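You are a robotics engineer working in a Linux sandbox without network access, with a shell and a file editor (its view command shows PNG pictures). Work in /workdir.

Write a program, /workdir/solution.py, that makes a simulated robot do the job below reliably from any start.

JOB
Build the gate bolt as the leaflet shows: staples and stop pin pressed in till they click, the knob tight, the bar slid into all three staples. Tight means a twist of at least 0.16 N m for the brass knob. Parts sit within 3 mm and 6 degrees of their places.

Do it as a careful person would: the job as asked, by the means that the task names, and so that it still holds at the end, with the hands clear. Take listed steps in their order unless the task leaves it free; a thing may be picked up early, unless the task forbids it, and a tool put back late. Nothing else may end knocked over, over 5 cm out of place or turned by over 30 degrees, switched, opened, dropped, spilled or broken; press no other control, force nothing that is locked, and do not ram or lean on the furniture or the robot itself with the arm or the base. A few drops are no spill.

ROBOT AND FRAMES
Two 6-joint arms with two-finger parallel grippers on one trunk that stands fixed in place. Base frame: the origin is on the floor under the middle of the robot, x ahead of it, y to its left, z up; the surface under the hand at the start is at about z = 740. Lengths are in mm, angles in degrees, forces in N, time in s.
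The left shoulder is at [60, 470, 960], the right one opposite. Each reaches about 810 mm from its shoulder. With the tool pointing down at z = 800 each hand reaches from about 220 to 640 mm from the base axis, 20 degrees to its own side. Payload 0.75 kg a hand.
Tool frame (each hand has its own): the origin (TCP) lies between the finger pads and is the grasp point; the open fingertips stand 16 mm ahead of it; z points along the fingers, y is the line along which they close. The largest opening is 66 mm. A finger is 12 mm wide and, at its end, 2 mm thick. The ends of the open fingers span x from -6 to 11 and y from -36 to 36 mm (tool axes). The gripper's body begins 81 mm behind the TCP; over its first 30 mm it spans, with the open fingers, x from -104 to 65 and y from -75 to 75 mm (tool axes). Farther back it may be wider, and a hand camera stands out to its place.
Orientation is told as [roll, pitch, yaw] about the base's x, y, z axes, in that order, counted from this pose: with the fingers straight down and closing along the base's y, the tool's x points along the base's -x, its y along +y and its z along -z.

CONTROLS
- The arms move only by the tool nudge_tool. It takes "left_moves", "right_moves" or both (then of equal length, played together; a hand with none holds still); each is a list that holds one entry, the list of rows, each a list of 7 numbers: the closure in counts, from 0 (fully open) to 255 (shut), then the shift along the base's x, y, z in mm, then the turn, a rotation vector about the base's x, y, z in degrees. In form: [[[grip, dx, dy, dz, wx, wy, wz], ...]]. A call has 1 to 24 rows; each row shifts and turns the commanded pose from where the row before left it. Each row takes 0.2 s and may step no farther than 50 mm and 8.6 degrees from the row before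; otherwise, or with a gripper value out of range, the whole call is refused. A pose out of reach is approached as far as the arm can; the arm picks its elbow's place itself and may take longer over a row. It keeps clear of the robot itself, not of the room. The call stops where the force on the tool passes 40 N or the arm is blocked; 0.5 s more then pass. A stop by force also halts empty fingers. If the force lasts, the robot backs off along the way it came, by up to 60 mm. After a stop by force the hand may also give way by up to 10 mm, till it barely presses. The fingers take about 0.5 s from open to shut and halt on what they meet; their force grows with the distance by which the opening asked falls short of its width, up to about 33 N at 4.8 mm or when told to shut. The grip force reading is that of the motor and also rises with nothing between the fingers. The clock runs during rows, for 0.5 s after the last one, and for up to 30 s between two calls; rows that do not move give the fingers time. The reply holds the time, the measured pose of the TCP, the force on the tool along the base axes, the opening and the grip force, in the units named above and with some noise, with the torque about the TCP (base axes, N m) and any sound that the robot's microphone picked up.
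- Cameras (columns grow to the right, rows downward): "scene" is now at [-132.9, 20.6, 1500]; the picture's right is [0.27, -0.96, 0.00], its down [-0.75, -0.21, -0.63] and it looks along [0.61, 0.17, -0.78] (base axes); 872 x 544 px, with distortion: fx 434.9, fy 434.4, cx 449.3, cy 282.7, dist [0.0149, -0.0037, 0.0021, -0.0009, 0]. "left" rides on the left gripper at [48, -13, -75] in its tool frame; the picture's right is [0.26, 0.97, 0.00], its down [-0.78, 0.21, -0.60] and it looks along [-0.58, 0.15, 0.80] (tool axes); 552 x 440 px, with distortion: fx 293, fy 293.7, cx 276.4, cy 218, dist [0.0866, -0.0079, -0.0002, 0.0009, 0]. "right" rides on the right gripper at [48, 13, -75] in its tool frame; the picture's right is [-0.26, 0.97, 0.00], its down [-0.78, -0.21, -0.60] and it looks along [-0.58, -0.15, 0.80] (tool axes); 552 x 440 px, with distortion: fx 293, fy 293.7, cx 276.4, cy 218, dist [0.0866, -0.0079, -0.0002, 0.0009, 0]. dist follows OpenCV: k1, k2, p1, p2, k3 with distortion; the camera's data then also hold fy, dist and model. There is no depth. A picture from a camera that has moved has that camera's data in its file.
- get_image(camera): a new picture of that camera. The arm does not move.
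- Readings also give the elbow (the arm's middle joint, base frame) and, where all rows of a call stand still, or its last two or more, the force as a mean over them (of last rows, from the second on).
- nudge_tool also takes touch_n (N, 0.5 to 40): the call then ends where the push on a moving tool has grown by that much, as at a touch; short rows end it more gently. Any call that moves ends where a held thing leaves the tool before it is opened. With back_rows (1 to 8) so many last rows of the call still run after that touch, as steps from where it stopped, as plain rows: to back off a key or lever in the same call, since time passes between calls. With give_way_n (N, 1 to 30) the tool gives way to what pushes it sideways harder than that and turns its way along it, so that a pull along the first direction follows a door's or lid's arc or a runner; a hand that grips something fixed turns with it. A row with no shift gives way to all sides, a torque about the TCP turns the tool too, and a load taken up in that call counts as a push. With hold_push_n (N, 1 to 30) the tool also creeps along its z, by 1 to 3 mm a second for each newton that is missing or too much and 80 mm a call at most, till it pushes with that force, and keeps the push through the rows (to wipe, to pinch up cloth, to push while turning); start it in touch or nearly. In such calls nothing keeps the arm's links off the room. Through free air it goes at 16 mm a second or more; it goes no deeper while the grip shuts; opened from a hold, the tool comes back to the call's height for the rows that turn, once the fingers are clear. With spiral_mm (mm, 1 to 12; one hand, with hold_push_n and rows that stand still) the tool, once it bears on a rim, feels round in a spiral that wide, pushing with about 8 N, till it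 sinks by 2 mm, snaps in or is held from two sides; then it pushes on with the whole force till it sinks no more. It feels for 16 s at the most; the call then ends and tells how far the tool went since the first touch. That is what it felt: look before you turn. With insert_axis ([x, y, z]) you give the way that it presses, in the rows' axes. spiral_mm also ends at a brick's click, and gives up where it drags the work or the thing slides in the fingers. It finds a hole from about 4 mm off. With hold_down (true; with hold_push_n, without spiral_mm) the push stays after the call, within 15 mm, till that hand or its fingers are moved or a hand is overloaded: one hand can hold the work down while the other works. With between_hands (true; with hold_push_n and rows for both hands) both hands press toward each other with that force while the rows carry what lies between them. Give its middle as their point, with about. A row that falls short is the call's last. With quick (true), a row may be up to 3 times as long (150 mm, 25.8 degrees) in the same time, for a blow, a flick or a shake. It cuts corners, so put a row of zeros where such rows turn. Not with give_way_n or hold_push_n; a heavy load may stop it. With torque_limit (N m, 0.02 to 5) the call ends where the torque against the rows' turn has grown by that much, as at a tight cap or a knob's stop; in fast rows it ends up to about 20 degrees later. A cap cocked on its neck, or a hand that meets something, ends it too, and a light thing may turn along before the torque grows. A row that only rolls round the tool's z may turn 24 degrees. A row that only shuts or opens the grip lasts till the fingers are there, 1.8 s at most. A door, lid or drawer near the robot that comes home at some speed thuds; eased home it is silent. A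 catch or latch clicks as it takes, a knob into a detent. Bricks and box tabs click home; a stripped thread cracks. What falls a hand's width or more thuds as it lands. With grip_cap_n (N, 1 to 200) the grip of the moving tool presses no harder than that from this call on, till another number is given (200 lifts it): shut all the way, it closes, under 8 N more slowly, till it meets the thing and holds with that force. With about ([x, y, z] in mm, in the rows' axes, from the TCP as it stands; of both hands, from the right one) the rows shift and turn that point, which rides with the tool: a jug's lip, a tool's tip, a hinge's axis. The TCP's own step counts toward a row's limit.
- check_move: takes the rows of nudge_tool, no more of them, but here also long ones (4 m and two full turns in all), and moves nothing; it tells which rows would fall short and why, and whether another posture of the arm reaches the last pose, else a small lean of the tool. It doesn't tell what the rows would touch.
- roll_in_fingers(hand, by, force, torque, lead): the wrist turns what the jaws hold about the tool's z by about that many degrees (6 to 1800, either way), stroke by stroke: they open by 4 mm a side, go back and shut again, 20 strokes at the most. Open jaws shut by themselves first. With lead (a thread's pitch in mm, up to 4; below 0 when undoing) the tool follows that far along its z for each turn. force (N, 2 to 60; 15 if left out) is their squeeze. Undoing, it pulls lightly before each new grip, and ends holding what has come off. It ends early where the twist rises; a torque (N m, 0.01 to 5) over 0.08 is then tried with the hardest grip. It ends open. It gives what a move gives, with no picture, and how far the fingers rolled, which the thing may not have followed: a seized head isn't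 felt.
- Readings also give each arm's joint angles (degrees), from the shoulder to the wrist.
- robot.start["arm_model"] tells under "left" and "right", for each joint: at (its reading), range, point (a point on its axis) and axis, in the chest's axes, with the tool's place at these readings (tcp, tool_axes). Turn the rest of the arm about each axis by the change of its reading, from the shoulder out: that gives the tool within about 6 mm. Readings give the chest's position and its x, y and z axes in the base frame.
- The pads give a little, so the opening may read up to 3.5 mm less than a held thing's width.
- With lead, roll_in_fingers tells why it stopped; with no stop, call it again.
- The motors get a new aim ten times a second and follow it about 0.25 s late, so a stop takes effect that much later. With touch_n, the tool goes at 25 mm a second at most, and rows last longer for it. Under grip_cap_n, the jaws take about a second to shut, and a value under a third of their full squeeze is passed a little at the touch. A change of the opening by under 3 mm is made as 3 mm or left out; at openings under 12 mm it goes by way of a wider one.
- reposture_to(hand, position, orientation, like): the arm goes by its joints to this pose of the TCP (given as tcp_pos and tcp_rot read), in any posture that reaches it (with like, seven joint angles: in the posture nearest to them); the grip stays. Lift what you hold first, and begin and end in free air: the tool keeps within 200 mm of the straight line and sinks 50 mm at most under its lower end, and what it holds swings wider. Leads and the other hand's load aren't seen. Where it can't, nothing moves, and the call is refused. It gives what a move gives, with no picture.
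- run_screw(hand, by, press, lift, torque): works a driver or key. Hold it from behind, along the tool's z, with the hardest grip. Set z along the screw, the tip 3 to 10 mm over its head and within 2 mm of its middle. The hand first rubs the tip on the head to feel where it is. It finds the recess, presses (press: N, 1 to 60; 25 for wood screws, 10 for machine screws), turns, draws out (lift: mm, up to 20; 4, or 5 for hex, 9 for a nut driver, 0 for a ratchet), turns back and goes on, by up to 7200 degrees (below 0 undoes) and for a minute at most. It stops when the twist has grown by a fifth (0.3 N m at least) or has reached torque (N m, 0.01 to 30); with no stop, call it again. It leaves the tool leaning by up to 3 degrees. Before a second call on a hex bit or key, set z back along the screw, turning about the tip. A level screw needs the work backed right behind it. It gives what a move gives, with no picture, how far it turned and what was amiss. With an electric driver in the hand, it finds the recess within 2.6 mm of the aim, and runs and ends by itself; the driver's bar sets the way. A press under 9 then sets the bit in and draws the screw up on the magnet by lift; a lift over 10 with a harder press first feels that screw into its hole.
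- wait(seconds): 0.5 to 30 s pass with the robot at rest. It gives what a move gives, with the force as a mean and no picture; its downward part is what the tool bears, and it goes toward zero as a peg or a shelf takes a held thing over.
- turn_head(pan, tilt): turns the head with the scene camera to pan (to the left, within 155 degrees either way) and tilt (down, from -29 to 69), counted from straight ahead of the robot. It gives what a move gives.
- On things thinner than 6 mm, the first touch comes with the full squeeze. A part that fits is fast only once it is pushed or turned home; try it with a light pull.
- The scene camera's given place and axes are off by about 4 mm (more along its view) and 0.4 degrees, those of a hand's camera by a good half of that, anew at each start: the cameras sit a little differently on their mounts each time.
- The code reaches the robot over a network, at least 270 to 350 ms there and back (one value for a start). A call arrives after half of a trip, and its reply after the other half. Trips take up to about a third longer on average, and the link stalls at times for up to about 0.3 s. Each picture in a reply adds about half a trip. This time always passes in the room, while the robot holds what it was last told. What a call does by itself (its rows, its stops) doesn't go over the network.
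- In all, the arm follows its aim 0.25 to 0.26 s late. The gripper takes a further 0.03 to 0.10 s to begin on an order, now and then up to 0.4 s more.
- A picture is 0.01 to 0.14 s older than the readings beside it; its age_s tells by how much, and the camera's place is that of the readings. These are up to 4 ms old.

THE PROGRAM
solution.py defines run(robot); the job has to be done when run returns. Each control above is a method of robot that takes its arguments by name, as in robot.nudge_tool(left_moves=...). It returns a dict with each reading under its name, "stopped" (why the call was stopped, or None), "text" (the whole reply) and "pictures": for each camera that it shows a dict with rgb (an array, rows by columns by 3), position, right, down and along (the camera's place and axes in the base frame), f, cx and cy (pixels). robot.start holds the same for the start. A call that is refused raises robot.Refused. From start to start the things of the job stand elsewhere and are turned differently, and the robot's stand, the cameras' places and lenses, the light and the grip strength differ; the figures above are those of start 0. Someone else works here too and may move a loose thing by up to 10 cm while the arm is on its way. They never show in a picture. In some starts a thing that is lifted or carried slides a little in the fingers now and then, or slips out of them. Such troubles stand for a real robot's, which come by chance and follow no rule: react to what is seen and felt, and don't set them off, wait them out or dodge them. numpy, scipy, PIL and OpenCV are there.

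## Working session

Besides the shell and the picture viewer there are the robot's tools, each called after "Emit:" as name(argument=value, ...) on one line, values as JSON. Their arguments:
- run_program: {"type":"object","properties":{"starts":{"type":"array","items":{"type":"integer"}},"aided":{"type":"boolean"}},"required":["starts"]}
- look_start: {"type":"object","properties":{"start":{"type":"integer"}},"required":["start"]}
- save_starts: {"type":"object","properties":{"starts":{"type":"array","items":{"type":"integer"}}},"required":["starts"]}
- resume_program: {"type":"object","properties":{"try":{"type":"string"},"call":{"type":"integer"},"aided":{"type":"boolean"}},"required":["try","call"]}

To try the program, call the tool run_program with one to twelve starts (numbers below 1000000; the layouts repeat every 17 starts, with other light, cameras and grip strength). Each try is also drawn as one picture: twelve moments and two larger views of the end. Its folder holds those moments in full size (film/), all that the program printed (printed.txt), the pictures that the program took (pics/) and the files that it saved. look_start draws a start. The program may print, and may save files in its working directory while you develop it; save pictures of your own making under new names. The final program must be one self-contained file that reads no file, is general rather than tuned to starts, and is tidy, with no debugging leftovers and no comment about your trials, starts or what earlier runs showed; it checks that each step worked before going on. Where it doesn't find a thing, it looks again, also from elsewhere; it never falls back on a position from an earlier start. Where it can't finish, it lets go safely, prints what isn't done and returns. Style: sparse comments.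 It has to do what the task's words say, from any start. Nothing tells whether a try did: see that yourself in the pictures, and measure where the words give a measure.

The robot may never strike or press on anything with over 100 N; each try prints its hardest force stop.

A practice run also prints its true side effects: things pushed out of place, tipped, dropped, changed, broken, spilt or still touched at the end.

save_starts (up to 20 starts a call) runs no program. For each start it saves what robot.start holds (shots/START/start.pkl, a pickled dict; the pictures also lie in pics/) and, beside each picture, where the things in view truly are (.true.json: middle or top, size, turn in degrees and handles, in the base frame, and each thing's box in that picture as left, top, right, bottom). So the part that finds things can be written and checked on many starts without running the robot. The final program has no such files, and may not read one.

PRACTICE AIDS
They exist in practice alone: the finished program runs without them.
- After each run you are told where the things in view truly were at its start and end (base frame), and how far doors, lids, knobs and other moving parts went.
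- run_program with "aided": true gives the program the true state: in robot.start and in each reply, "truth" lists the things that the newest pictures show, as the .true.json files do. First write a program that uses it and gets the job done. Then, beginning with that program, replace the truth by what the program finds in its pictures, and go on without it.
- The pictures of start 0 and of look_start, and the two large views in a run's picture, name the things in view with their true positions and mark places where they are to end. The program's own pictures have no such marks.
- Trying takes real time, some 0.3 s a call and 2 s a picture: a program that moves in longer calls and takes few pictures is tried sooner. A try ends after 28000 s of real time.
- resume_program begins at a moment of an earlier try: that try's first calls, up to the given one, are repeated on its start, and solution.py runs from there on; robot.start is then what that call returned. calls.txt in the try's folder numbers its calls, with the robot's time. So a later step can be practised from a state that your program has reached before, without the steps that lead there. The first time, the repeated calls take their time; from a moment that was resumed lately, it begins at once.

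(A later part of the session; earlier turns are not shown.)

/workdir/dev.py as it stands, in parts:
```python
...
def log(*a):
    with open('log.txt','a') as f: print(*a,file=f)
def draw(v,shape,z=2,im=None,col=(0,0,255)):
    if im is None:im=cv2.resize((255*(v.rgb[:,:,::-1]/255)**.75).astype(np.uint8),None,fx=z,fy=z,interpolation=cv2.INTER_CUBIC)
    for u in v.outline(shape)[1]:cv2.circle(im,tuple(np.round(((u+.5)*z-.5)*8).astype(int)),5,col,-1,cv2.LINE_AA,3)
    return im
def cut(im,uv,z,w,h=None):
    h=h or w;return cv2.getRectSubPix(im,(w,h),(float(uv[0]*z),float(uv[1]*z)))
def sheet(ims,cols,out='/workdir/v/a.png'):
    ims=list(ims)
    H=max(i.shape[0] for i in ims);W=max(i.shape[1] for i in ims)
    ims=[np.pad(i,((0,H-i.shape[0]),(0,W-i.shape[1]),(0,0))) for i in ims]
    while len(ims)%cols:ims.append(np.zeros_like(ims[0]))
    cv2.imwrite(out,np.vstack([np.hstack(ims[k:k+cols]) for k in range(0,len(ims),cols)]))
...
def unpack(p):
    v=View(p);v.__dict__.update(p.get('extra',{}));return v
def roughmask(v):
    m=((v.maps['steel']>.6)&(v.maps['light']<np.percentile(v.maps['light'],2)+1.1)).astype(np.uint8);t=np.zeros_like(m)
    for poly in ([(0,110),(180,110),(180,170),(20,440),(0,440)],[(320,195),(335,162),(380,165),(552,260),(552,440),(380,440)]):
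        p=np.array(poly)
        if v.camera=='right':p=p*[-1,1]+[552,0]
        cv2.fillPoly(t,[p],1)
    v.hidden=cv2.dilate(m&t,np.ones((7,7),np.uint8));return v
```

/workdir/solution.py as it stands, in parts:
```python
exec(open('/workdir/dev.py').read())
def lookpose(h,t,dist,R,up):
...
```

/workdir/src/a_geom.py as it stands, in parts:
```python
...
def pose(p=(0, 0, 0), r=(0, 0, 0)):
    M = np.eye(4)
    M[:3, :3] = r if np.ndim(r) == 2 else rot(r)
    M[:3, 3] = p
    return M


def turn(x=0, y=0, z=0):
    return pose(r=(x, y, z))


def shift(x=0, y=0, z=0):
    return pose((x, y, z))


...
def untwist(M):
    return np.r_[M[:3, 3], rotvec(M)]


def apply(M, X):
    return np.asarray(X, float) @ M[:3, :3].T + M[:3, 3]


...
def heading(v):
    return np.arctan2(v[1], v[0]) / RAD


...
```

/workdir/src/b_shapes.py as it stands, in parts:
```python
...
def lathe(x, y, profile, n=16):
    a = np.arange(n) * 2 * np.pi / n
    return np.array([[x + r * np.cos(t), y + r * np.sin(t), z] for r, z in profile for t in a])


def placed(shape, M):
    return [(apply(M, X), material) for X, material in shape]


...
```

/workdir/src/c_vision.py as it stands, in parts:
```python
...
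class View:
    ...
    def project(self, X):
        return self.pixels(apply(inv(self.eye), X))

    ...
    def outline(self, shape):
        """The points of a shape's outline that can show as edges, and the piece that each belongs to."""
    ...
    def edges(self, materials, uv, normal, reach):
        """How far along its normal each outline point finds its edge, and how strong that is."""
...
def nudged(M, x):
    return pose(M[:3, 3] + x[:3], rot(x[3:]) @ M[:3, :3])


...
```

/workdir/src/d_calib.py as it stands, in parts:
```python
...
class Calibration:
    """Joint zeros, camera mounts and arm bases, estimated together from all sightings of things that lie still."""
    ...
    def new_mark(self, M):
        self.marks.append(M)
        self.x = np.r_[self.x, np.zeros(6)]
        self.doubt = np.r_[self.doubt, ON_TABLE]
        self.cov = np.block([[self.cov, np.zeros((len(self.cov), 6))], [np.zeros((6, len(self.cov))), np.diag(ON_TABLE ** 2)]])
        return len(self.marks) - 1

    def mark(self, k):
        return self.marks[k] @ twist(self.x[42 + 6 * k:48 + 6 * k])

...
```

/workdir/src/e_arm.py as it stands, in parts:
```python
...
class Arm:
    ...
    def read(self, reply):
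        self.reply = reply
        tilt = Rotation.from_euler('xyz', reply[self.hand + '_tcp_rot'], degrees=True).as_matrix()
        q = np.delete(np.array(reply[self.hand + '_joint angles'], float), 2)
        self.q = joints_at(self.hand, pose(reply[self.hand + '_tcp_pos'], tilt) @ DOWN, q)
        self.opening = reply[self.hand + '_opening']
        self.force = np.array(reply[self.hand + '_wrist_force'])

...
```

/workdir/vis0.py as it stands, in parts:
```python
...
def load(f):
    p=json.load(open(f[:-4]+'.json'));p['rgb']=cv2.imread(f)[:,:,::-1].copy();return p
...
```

View /workdir/v/a.png

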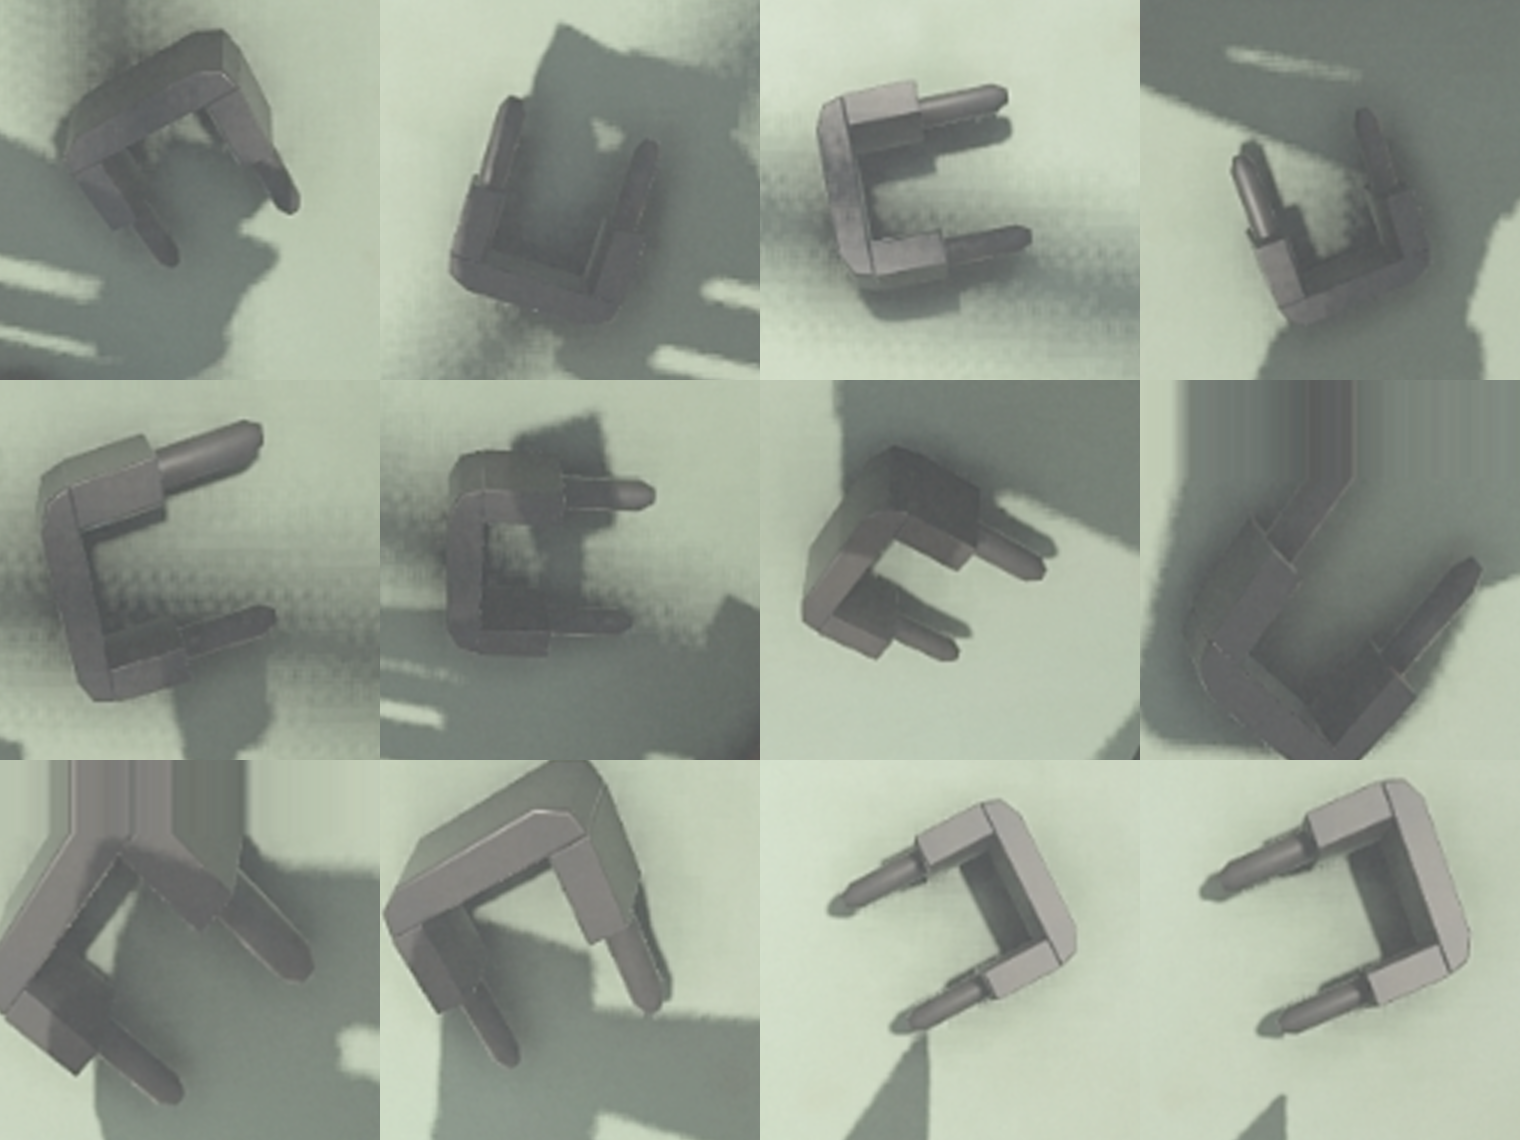

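View /workdir/v/b.png

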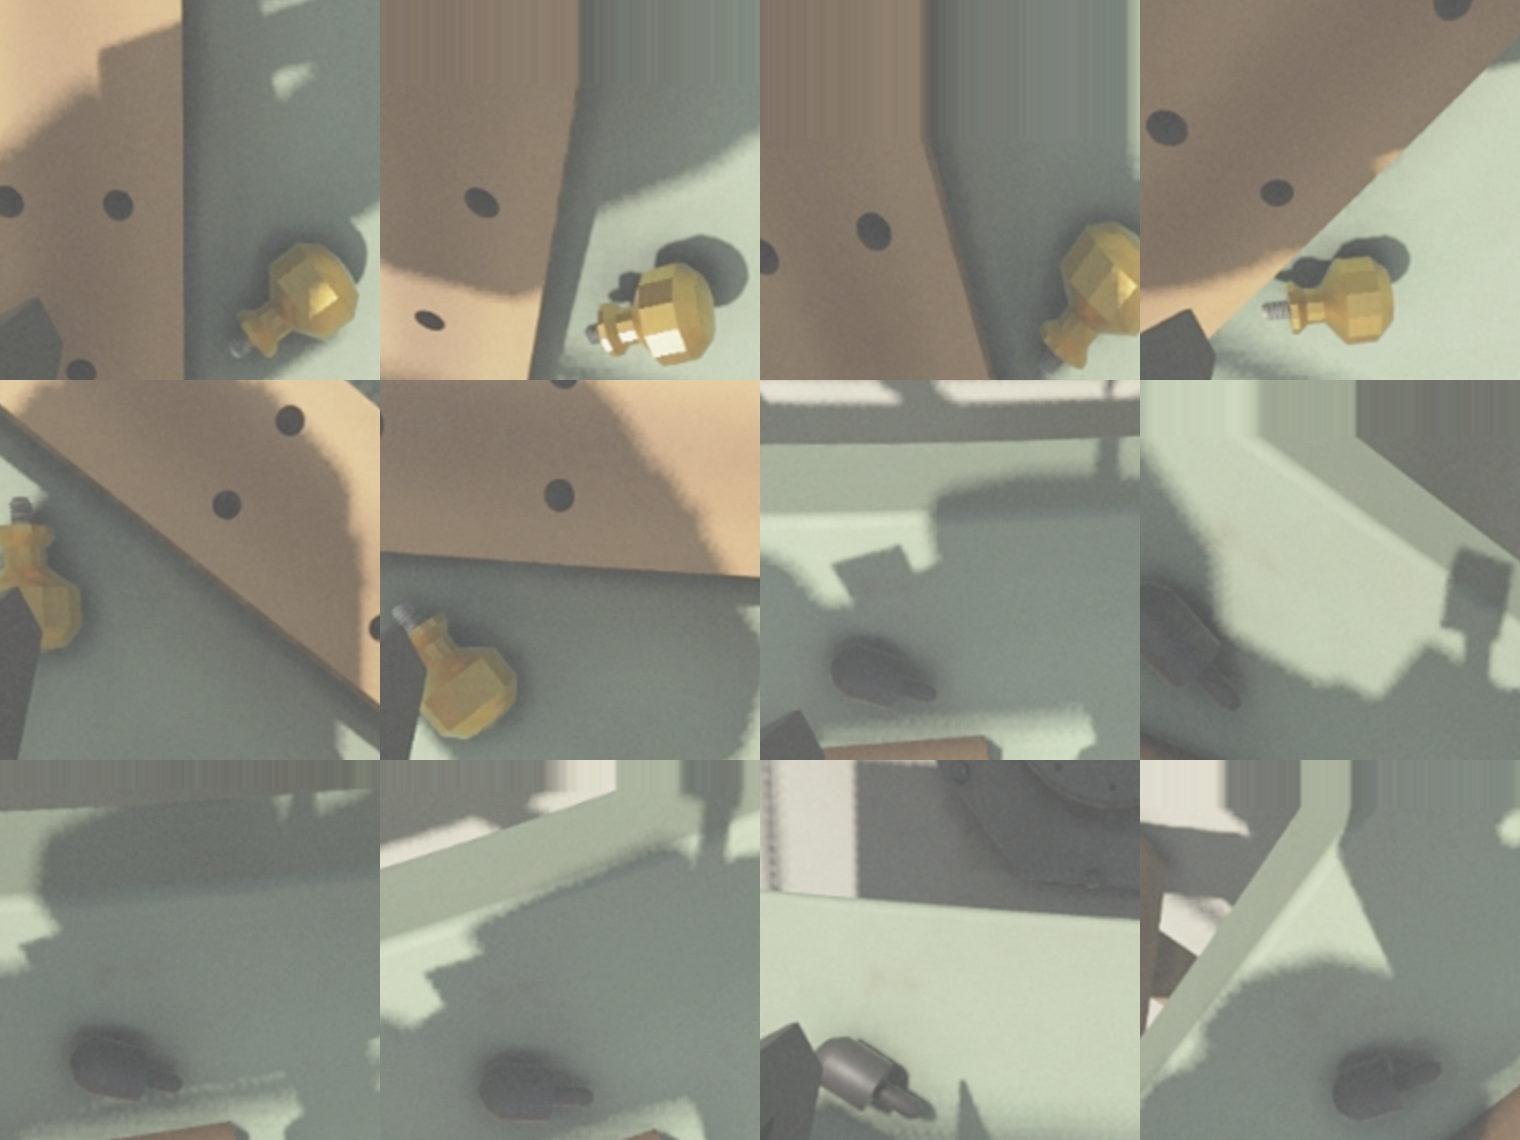

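```bash
cd /workdir; cat > ba.py <<'E'
exec(open('/workdir/dev.py').read())
from scipy.optimize import least_squares
def sdist(v,X,uv):
    X=apply(inv(v.eye),X);P=X[:,:2]/X[:,2:]
    h=cv2.convexHull(P.astype(np.float32),returnPoints=False)[:,0];P=P[h];Q=np.roll(P,-1,0)
    t=Q-P;L=norm(t,axis=1);k=L>1e-6;P,t=P[k],t[k]/L[k,None];n=t[:,::-1]*[1,-1]
    return (((uv[:,None]-P)*n).sum(2)).max(1)*v.K[0,0]
def bundle(views,make,p0,poses,psd=None,vsd=(.5,.5,.5,.3,.3,.3),groups=None,gsd=(3,3,.3,.2,.2,5),reaches=(5,3,2,2),verbose=True):
    """poses: one per group; each view has a small own offset"""
    names=list(p0);p=np.array([p0[k] for k in names],float);P0=p.copy();psd=np.array([(psd or {}).get(k,2) for k in names])
    groups=groups or [0]*len(views);G=len(poses);x=np.r_[p,np.zeros(6*G+6*len(views))];n=len(p)
    def M(x,i):return nudged(nudged(poses[groups[i]],x[n+6*groups[i]:][:6]),x[n+6*G+6*i:][:6])
    for reach in reaches:
        sh=make(**dict(zip(names,x[:n])));mats=np.array([m for _,m in sh]);obs=[]
        for i,v in enumerate(views):
            pts,uv,nr,pc=v.outline(placed(sh,M(x,i)))
            if not len(uv):obs.append(None);continue
            off,st=v.edges(mats[pc],uv,nr,reach);k=st>.2
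            e=(uv+nr*off[:,None])[k]
            obs.append((cv2.undistortPoints(e.reshape(-1,1,2),v.K,v.dist)[:,0],pc[k]) if k.sum() else None)
        def res(x):
            sh=make(**dict(zip(names,x[:n])));r=[]
            for i,(v,o) in enumerate(zip(views,obs)):
                if o is None:continue
                m=M(x,i)
                for k in np.unique(o[1]):r.append(sdist(v,apply(m,sh[k][0]),o[0][o[1]==k]))
            r=np.concatenate(r);r=np.sign(r)*np.sqrt(np.log1p((r/.6)**2))*.6
            return np.r_[r,(x[:n]-P0)/psd,x[n:n+6*G]/np.tile(gsd,G),x[n+6*G:]/np.tile(vsd,len(views))]
        s=least_squares(res,x,max_nfev=6,diff_step=None,x_scale=1.0);x=s.x
    sd=np.sqrt(np.diag(inv(s.jac.T@s.jac)))
    if verbose:print({k:(round(a,2),round(b,2)) for k,a,b in zip(names,x[:n].tolist(),sd.tolist())},'rms',np.sqrt(np.mean(s.fun**2)).round(2))
    return dict(zip(names,x[:n])),[M(x,i) for i in range(len(views))]
def prism(yz,x0,x1):return np.array([[x,y,z] for x in(x0,x1) for y,z in yz],float)
E
cat > t5.py <<'E'
exec(open('/workdir/ba.py').read())
out,x,marks=pickle.load(open('runs/008_start11/log.pkl','rb'))
def staple(W=7,top=19,under=13.5,yo=15.9,yi=9.6,cy=3,cz=2.5,leg=15,r=2.3,tip=2.5,rt=1,ly=12.6):
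    s=[(prism([(a*y,z) for a in(1,-1) for y,z in[(yo,under),(yo,top-cz),(yo-cy,top)]],-W,W),'metal')]
    for a in(1,-1):
        s+=[(box(-W,W,a*yi,a*yo,0,under),'metal'),(lathe(0,a*ly,[(r,0),(r,-leg+tip),(rt,-leg)]),'metal')]
    return s
p0=dict(W=7,top=19,under=13.5,yo=15.9,yi=9.6,cy=3,cz=2.5,leg=15,r=2.3,tip=2.5,rt=1,ly=12.6)
views=[];poses=[];groups=[]
for g,idx in enumerate((range(29,35),range(35,41))):
    vs=[roughmask(unpack(out[i][1])) for i in idx];t=out[idx[0]][2]
    f=max((fit(vs,staple(),pose(t['centre'],(0,0,t['yaw']+d))@turn(y=90)@shift(z=-2),[4,4,1,1,1,10],WIDE[1:]) for d in(0,90,180,270)),key=lambda f:f.score)
    print(f.score,f.pose[:3,3],heading(f.pose[:,2]),t['yaw']);views+=vs;poses.append(f.pose);groups+=[g]*6
p,Ms=bundle(views,staple,p0,poses,groups=groups,gsd=(3,3,1,.3,.3,5))
print([m[:3,3] for m in Ms])
sheet([cut(draw(v,placed(staple(**p),m),3),v.project(m[:3,3]),3,380) for v,m in zip(views,Ms)],4)
E
time python t5.py
```

```text
0.6073400974273682 [315.26  43.09 746.64] -66.37718020009012 113.0
0.6231508851051331 [552.8   30.66 747.3 ] -133.39249224002748 47.0
{'W': (6.76, 0.14), 'top': (18.35, 0.13), 'under': (11.0, 0.15), 'yo': (16.04, 0.07), 'yi': (10.12, 0.11), 'cy': (4.83, 0.22), 'cz': (2.99, 0.19), 'leg': (15.97, 0.16), 'r': (2.32, 0.04), 'tip': (2.38, 0.34), 'rt': (1.29, 0.16), 'ly': (12.59, 0.05)} rms 0.51
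[array([315.75,  42.22, 746.67]), array([315.85,  42.52, 746.59]), array([315.36,  42.33, 746.86]), array([315.6 ,  42.15, 746.57]), array([315.6 ,  42.27, 746.55]), array([315.66,  42.12, 746.68]), array([552.27,  30.08, 747.19]), array([552.22,  30.07, 747.36]), array([552.26,  30.  , 747.31]), array([552.56,  29.77, 747.16]), array([552.07,  30.13, 747.57]), array([552.22,  29.86, 747.71])]
real	0m13.048s
user	0m15.119s
sys	0m0.276s
```

View /workdir/v/a.png

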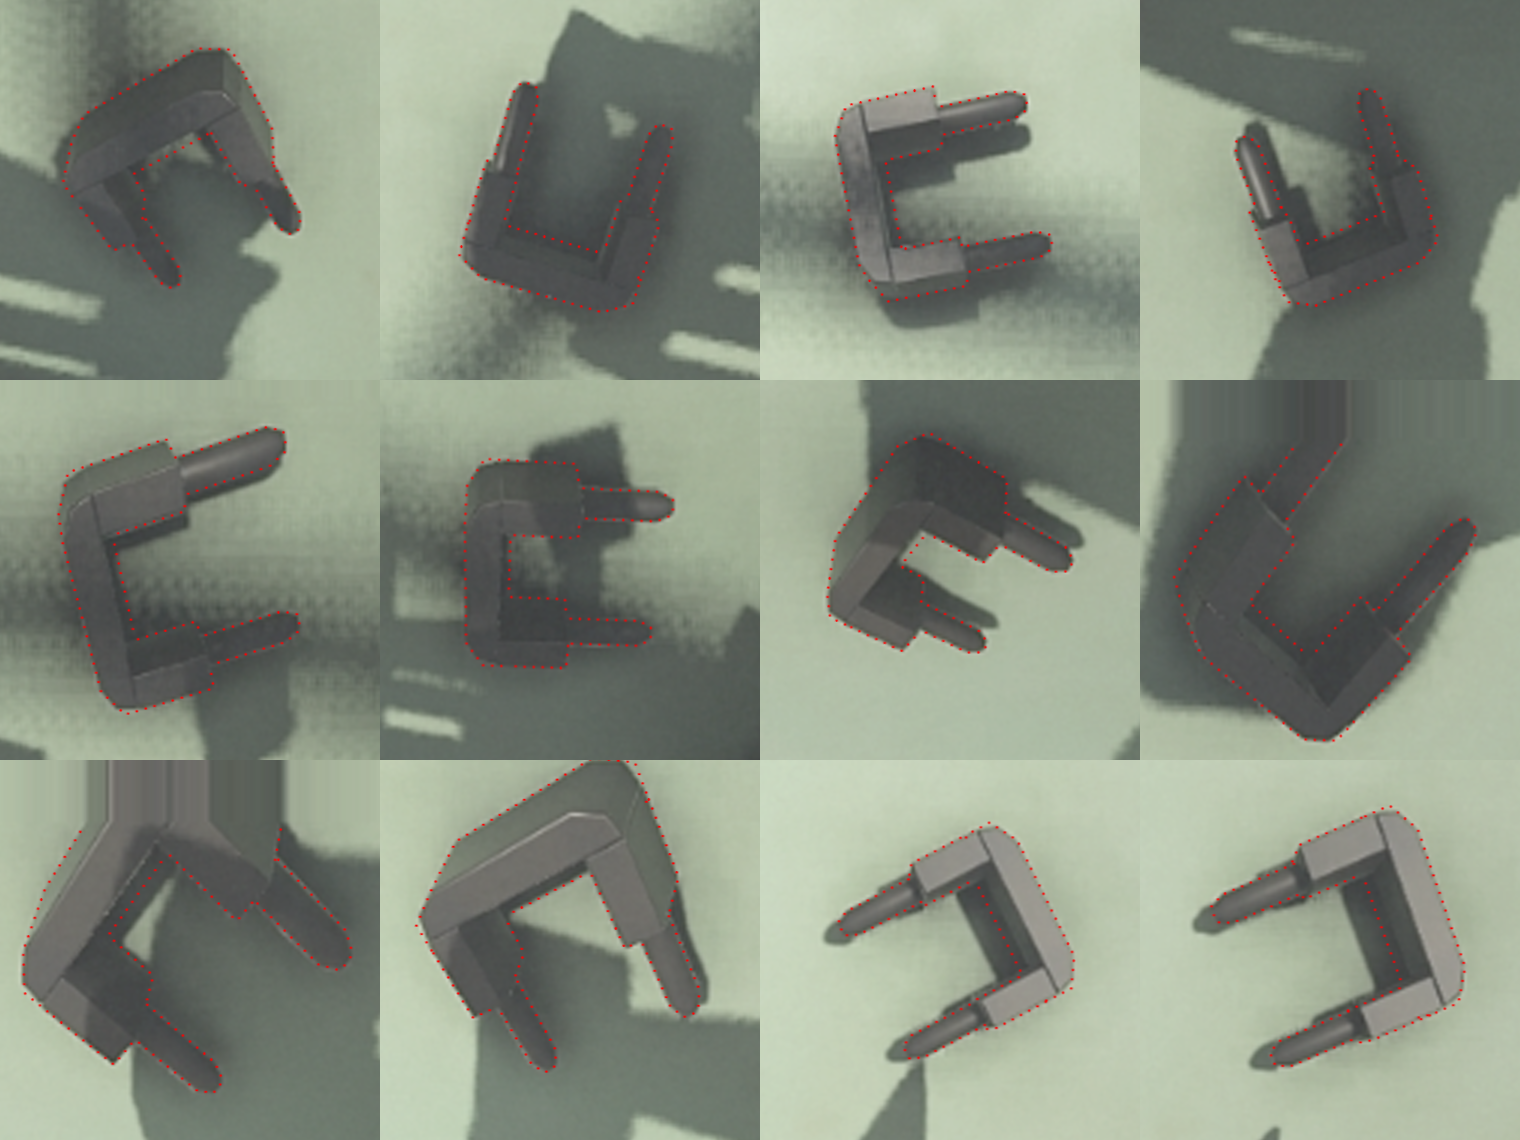

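```bash
cd /workdir; cat > t5.py <<'E'
exec(open('/workdir/dev.py').read())
out,x,marks=pickle.load(open('runs/008_start11/log.pkl','rb'))
def big(v,z): return cv2.resize((255*(v.rgb[:,:,::-1]/255)**.6).astype(np.uint8),None,fx=z,fy=z,interpolation=cv2.INTER_CUBIC)
sheet([big(unpack(out[i][1]),1) for i in (11,12,14,17,18,20,23,24,26)],3,'v/a.png')
sheet([big(unpack(out[i][1]),1) for i in (41,42,43,82,84,85,47,50,52)],3,'v/b.png')
E
python t5.py
```

```text
(no output)
```

View /workdir/v/a.png

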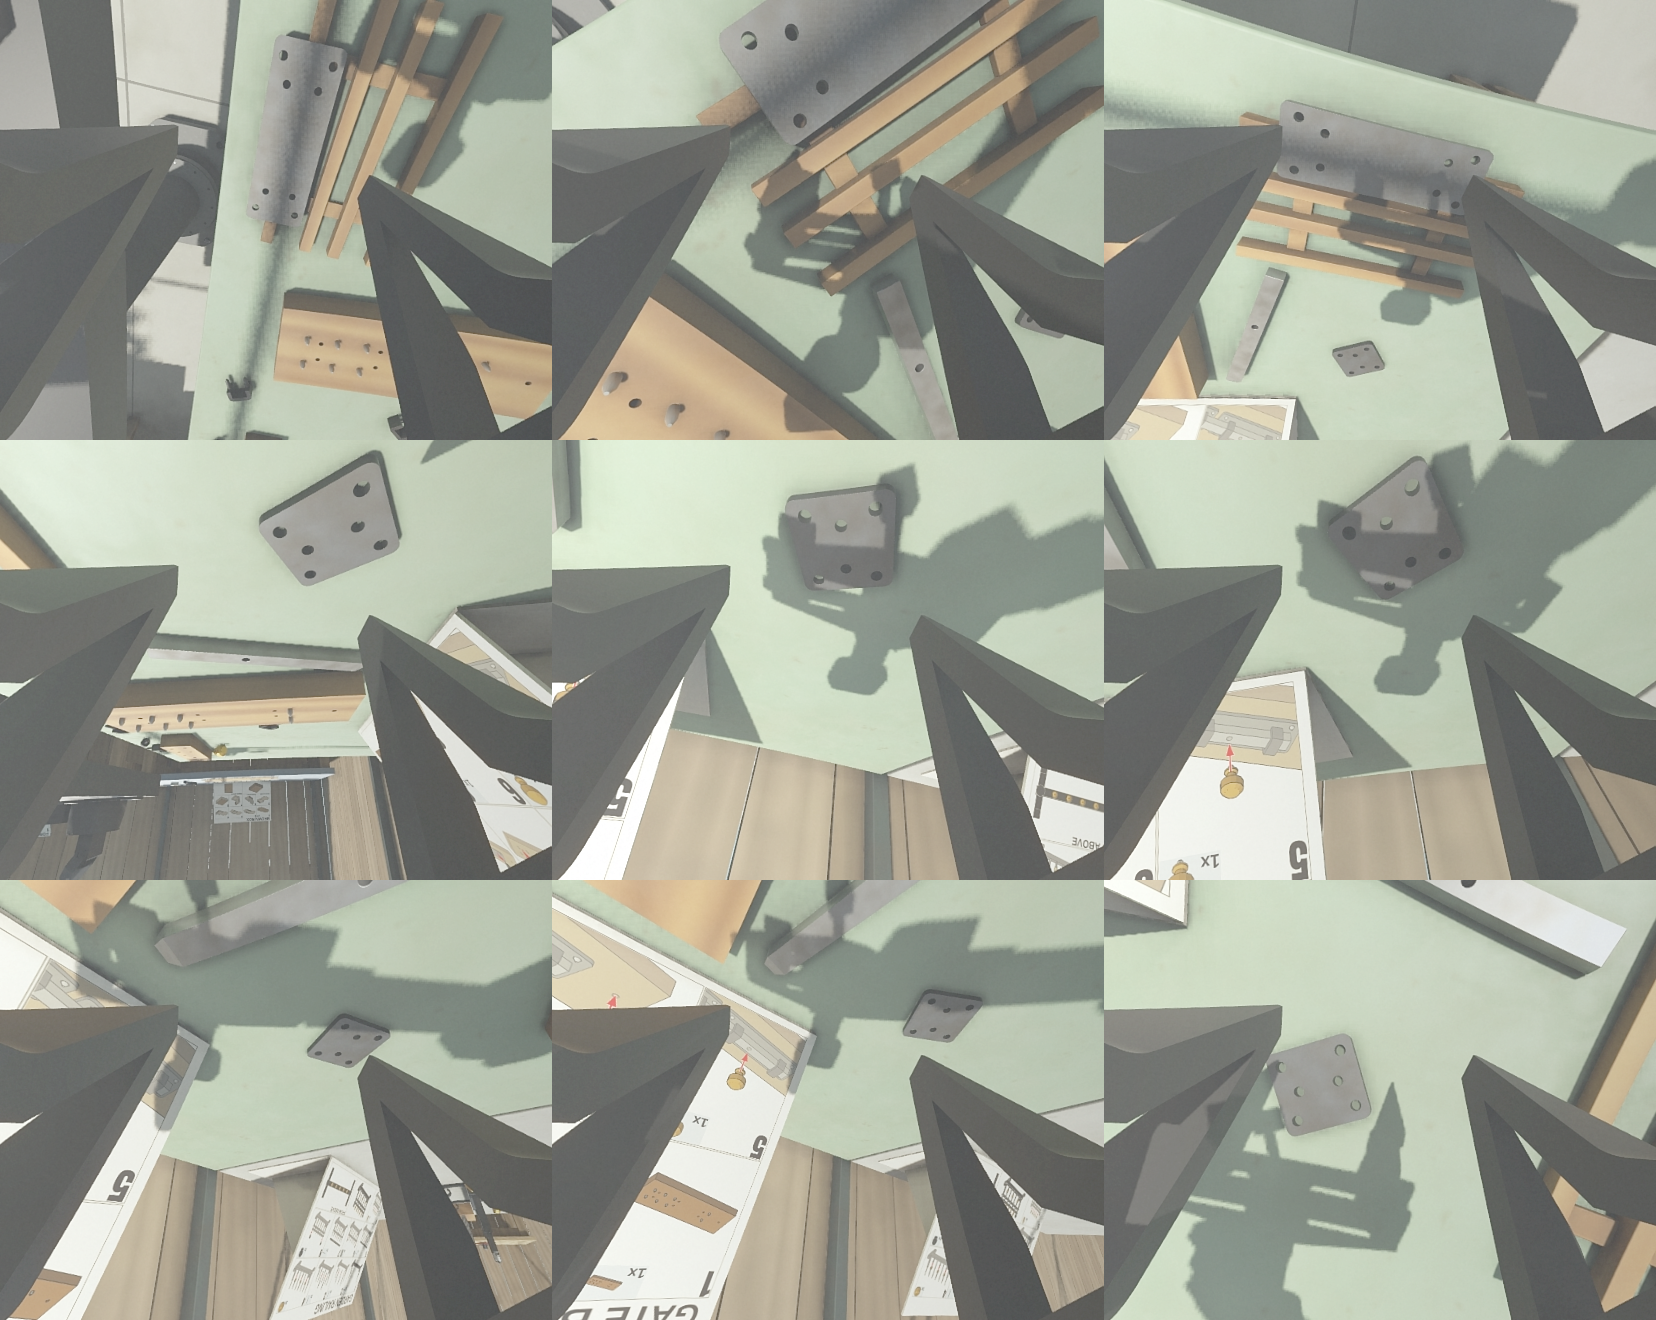

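View /workdir/v/b.png

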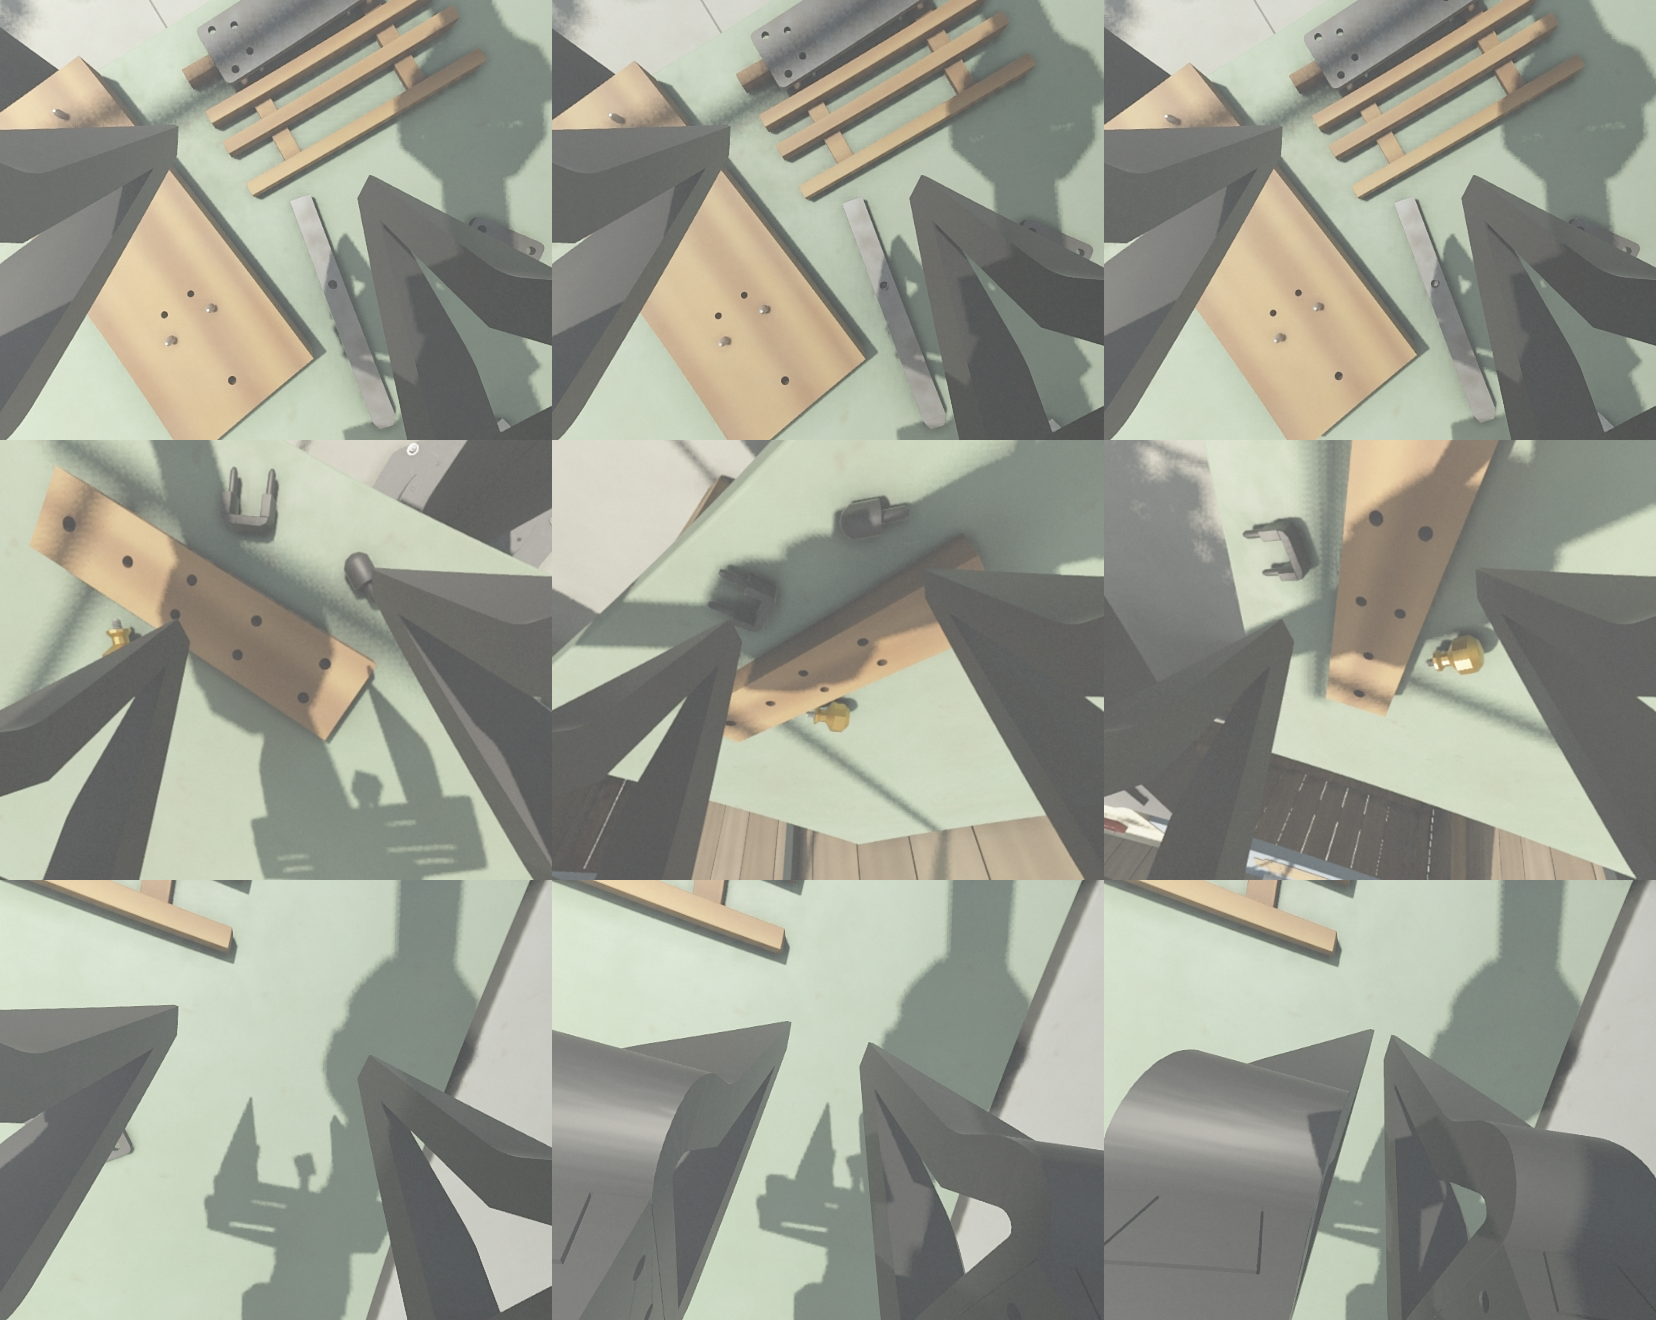

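```bash
cd /workdir; cat > t5.py <<'E'
exec(open('/workdir/ba.py').read())
out,x,marks=pickle.load(open('runs/008_start11/log.pkl','rb'))
rng=np.random.default_rng(0)
# redo right calibration with a new mark
cal=Calibration();old=Calibration();old.x=x;old.marks=marks
k=None
for i in range(54,64):
    v=roughmask(unpack(out[i][1]));v.eye=old.eye('right',v.state)[0]
    f=max((fit([v],BOARD,old.mark(0),[50,50,50,8,8,18],WIDE,nudged(old.mark(0),rng.normal(size=6)*[25,25,8,2,2,6]*(j>0))) for j in range(25)),key=lambda f:f.score)
    print(i,f.score,untwist(inv(old.mark(0))@f.pose))
    if f.score>.75:
        if k is None:k=cal.new_mark(pose([*f.pose[:2,3],768],(0,0,heading(f.pose[:,0]))))
        cal.add(v,k,f)
print(cal.of('right'),cal.mark(0))
for i in range(54,95):
    e=out[i][1]['extra'];e['eye']=cal.eye('right',e['state'])[0]
    if out[i][2]:print(i,out[i][0],unpack(out[i][1]).project(np.array(out[i][2]['centre'])))
pickle.dump((out,x,cal.x),open('t8.pkl','wb'))
E
time python t5.py
```

```text
54 0.8061272501945496 [ 0.02  0.52  0.31 -0.33  0.17 -0.35]
55 0.9466056823730469 [ 0.02 -0.21 -0.13  0.15 -0.01 -0.03]
56 0.9315726161003113 [ 0.13  0.07  0.    0.15  0.06 -0.07]
57 0.9544134140014648 [-0.09  0.11  0.16  0.13 -0.02 -0.  ]
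58 0.9029945731163025 [-0.09 -0.01 -0.11  0.01 -0.03 -0.06]
59 0.9083960056304932 [-0.31 -0.49 -0.27  0.01  0.05 -0.08]
60 0.8706673979759216 [ 0.43 -0.23 -0.72 -0.04 -0.1  -0.01]
61 0.949005663394928 [ 0.03 -0.17  0.08  0.27 -0.03  0.02]
62 0.8985300660133362 [ 0.19  0.83  0.23 -0.33  0.   -0.06]
63 0.781294047832489 [-0.06  0.04  0.47  0.35 -0.17  0.33]
[-0.53  0.08  0.32 -0.65  0.92  2.73  0.37 -0.61  0.16 -0.04  0.09  0.1   0.14 -0.07  0.78  0.02 -0.16 -0.04] [[ -0.99   0.11   0.   423.13]
 [ -0.11  -0.99  -0.   175.54]
 [  0.    -0.     1.   767.99]
 [  0.     0.     0.     1.  ]]
64 guide staple [175.5  19.5]
65 guide staple [246.62 113.38]
66 guide staple [172.57  75.9 ]
67 guide staple [250.7  185.23]
68 guide staple [202.97 117.66]
69 guide staple [309.65 150.64]
70 brass knob [302.63 175.65]
71 brass knob [263.46 113.3 ]
72 brass knob [288.52  76.51]
73 brass knob [251.34 170.66]
74 brass knob [190.24 180.75]
75 brass knob [210.25 200.19]
76 stop pin [225.   162.99]
77 stop pin [165.25 111.54]
78 stop pin [212.37 141.35]
79 stop pin [229.68 149.44]
80 stop pin [218.99 208.91]
81 stop pin [266.15 135.63]
82 staple rack [203.49 166.11]
83 staple rack [298.54 191.44]
84 staple rack [271.53 223.98]
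85 staple rack [283.64 143.92]
86 staple rack [182.15  50.36]
87 staple rack [248.92 216.89]
real	0m10.544s
user	0m10.377s
sys	0m0.291s
```

```bash
cd /workdir; cat > t5.py <<'E'
exec(open('/workdir/ba.py').read())
out,_,_=pickle.load(open('t8.pkl','rb'))
def V(idx):return [roughmask(unpack(out[i][1])) for i in idx]
def knob(top=33,rt=5,z1=30,r1=11,z2=24,R=13.6,z3=18,z4=11,rn=5,z5=5,rc=8,z6=3,stud=7,rs=3):
    return [(lathe(0,0,[(rt,top),(r1,z1),(R,z2),(R,z3),(rn,z4)],24),'brass'),(lathe(0,0,[(rn,z4),(rn,z5)]),'brass'),(lathe(0,0,[(rn,z5),(rc,z6),(rc,0)]),'brass'),(lathe(0,0,[(rs,0),(rs,-stud)]),'metal')]
def pin(top=22,rt=5,z1=19,R=8,r=2.9,L=12,tip=2.5,r2=1.4):
    return [(lathe(0,0,[(rt,top),(R,z1),(R,0)]),'metal'),(lathe(0,0,[(r,0),(r,tip-L),(r2,-L)]),'metal')]
import inspect
def defaults(f):return {k:v.default for k,v in inspect.signature(f).parameters.items()}
ims=[]
for mk,idx,c in((knob,range(70,76),13),(pin,range(76,82),5)):
    vs=V(idx);t=out[idx[0]][2]
    f=max((fit(vs,mk(),pose(t['centre'],(0,0,t['yaw']+d))@turn(y=90)@shift(z=-c),[4,4,1,3,3,10],WIDE[1:]) for d in(0,90,180,270)),key=lambda f:f.score)
    print(f.score,f.pose[:3,3],f.pose[:3,2],t)
    p,Ms=bundle(vs,mk,defaults(mk),[f.pose],gsd=(3,3,1,5,5,5),reaches=(7,5,3,2,2));print(Ms[0][:3,2:].T)
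    ims+=[cut(draw(v,placed(mk(**p),m),3),v.project(apply(m,[0,0,c])),3,380) for v,m in zip(vs,Ms)]
sheet(ims,4)
E
time python t5.py
```

```text
0.6776244044303894 [ 417.95 -229.7   753.33] [ 0.78  0.63 -0.01] {'name': 'brass knob', 'centre': [428.0, -216.0, 753.0], 'size': [27.0, 27.0, 40.0], 'yaw': -139.0, 'tilt': 90, 'foot_top_z': [740.0, 767.0]}
{'top': (32.41, 0.29), 'rt': (3.46, 1.09), 'z1': (30.83, 0.29), 'r1': (9.23, 0.35), 'z2': (25.84, 0.34), 'R': (13.36, 0.1), 'z3': (16.18, 0.26), 'z4': (10.07, 0.3), 'rn': (5.58, 0.14), 'z5': (5.04, 0.52), 'rc': (7.82, 0.18), 'z6': (2.28, 0.54), 'stud': (6.79, 0.3), 'rs': (2.84, 0.14)} rms 0.34
[[   0.76    0.65    0.01]
 [ 418.29 -229.37  753.56]]
0.5009812712669373 [306.35 -90.47 747.83] [-0.58 -0.81  0.03] {'name': 'stop pin', 'centre': [303.0, -93.0, 748.0], 'size': [16.0, 16.0, 34.0], 'yaw': -118.0, 'tilt': 90, 'foot_top_z': [740.0, 756.0]}
{'top': (20.42, 0.36), 'rt': (6.28, 0.44), 'z1': (16.11, 0.57), 'R': (9.65, 0.12), 'r': (2.82, 0.16), 'L': (11.61, 0.42), 'tip': (2.56, 0.63), 'r2': (1.43, 0.43)} rms 0.58
[[ -0.58  -0.82  -0.03]
 [305.27 -91.14 747.68]]
real	0m7.565s
user	0m11.742s
sys	0m0.232s
```

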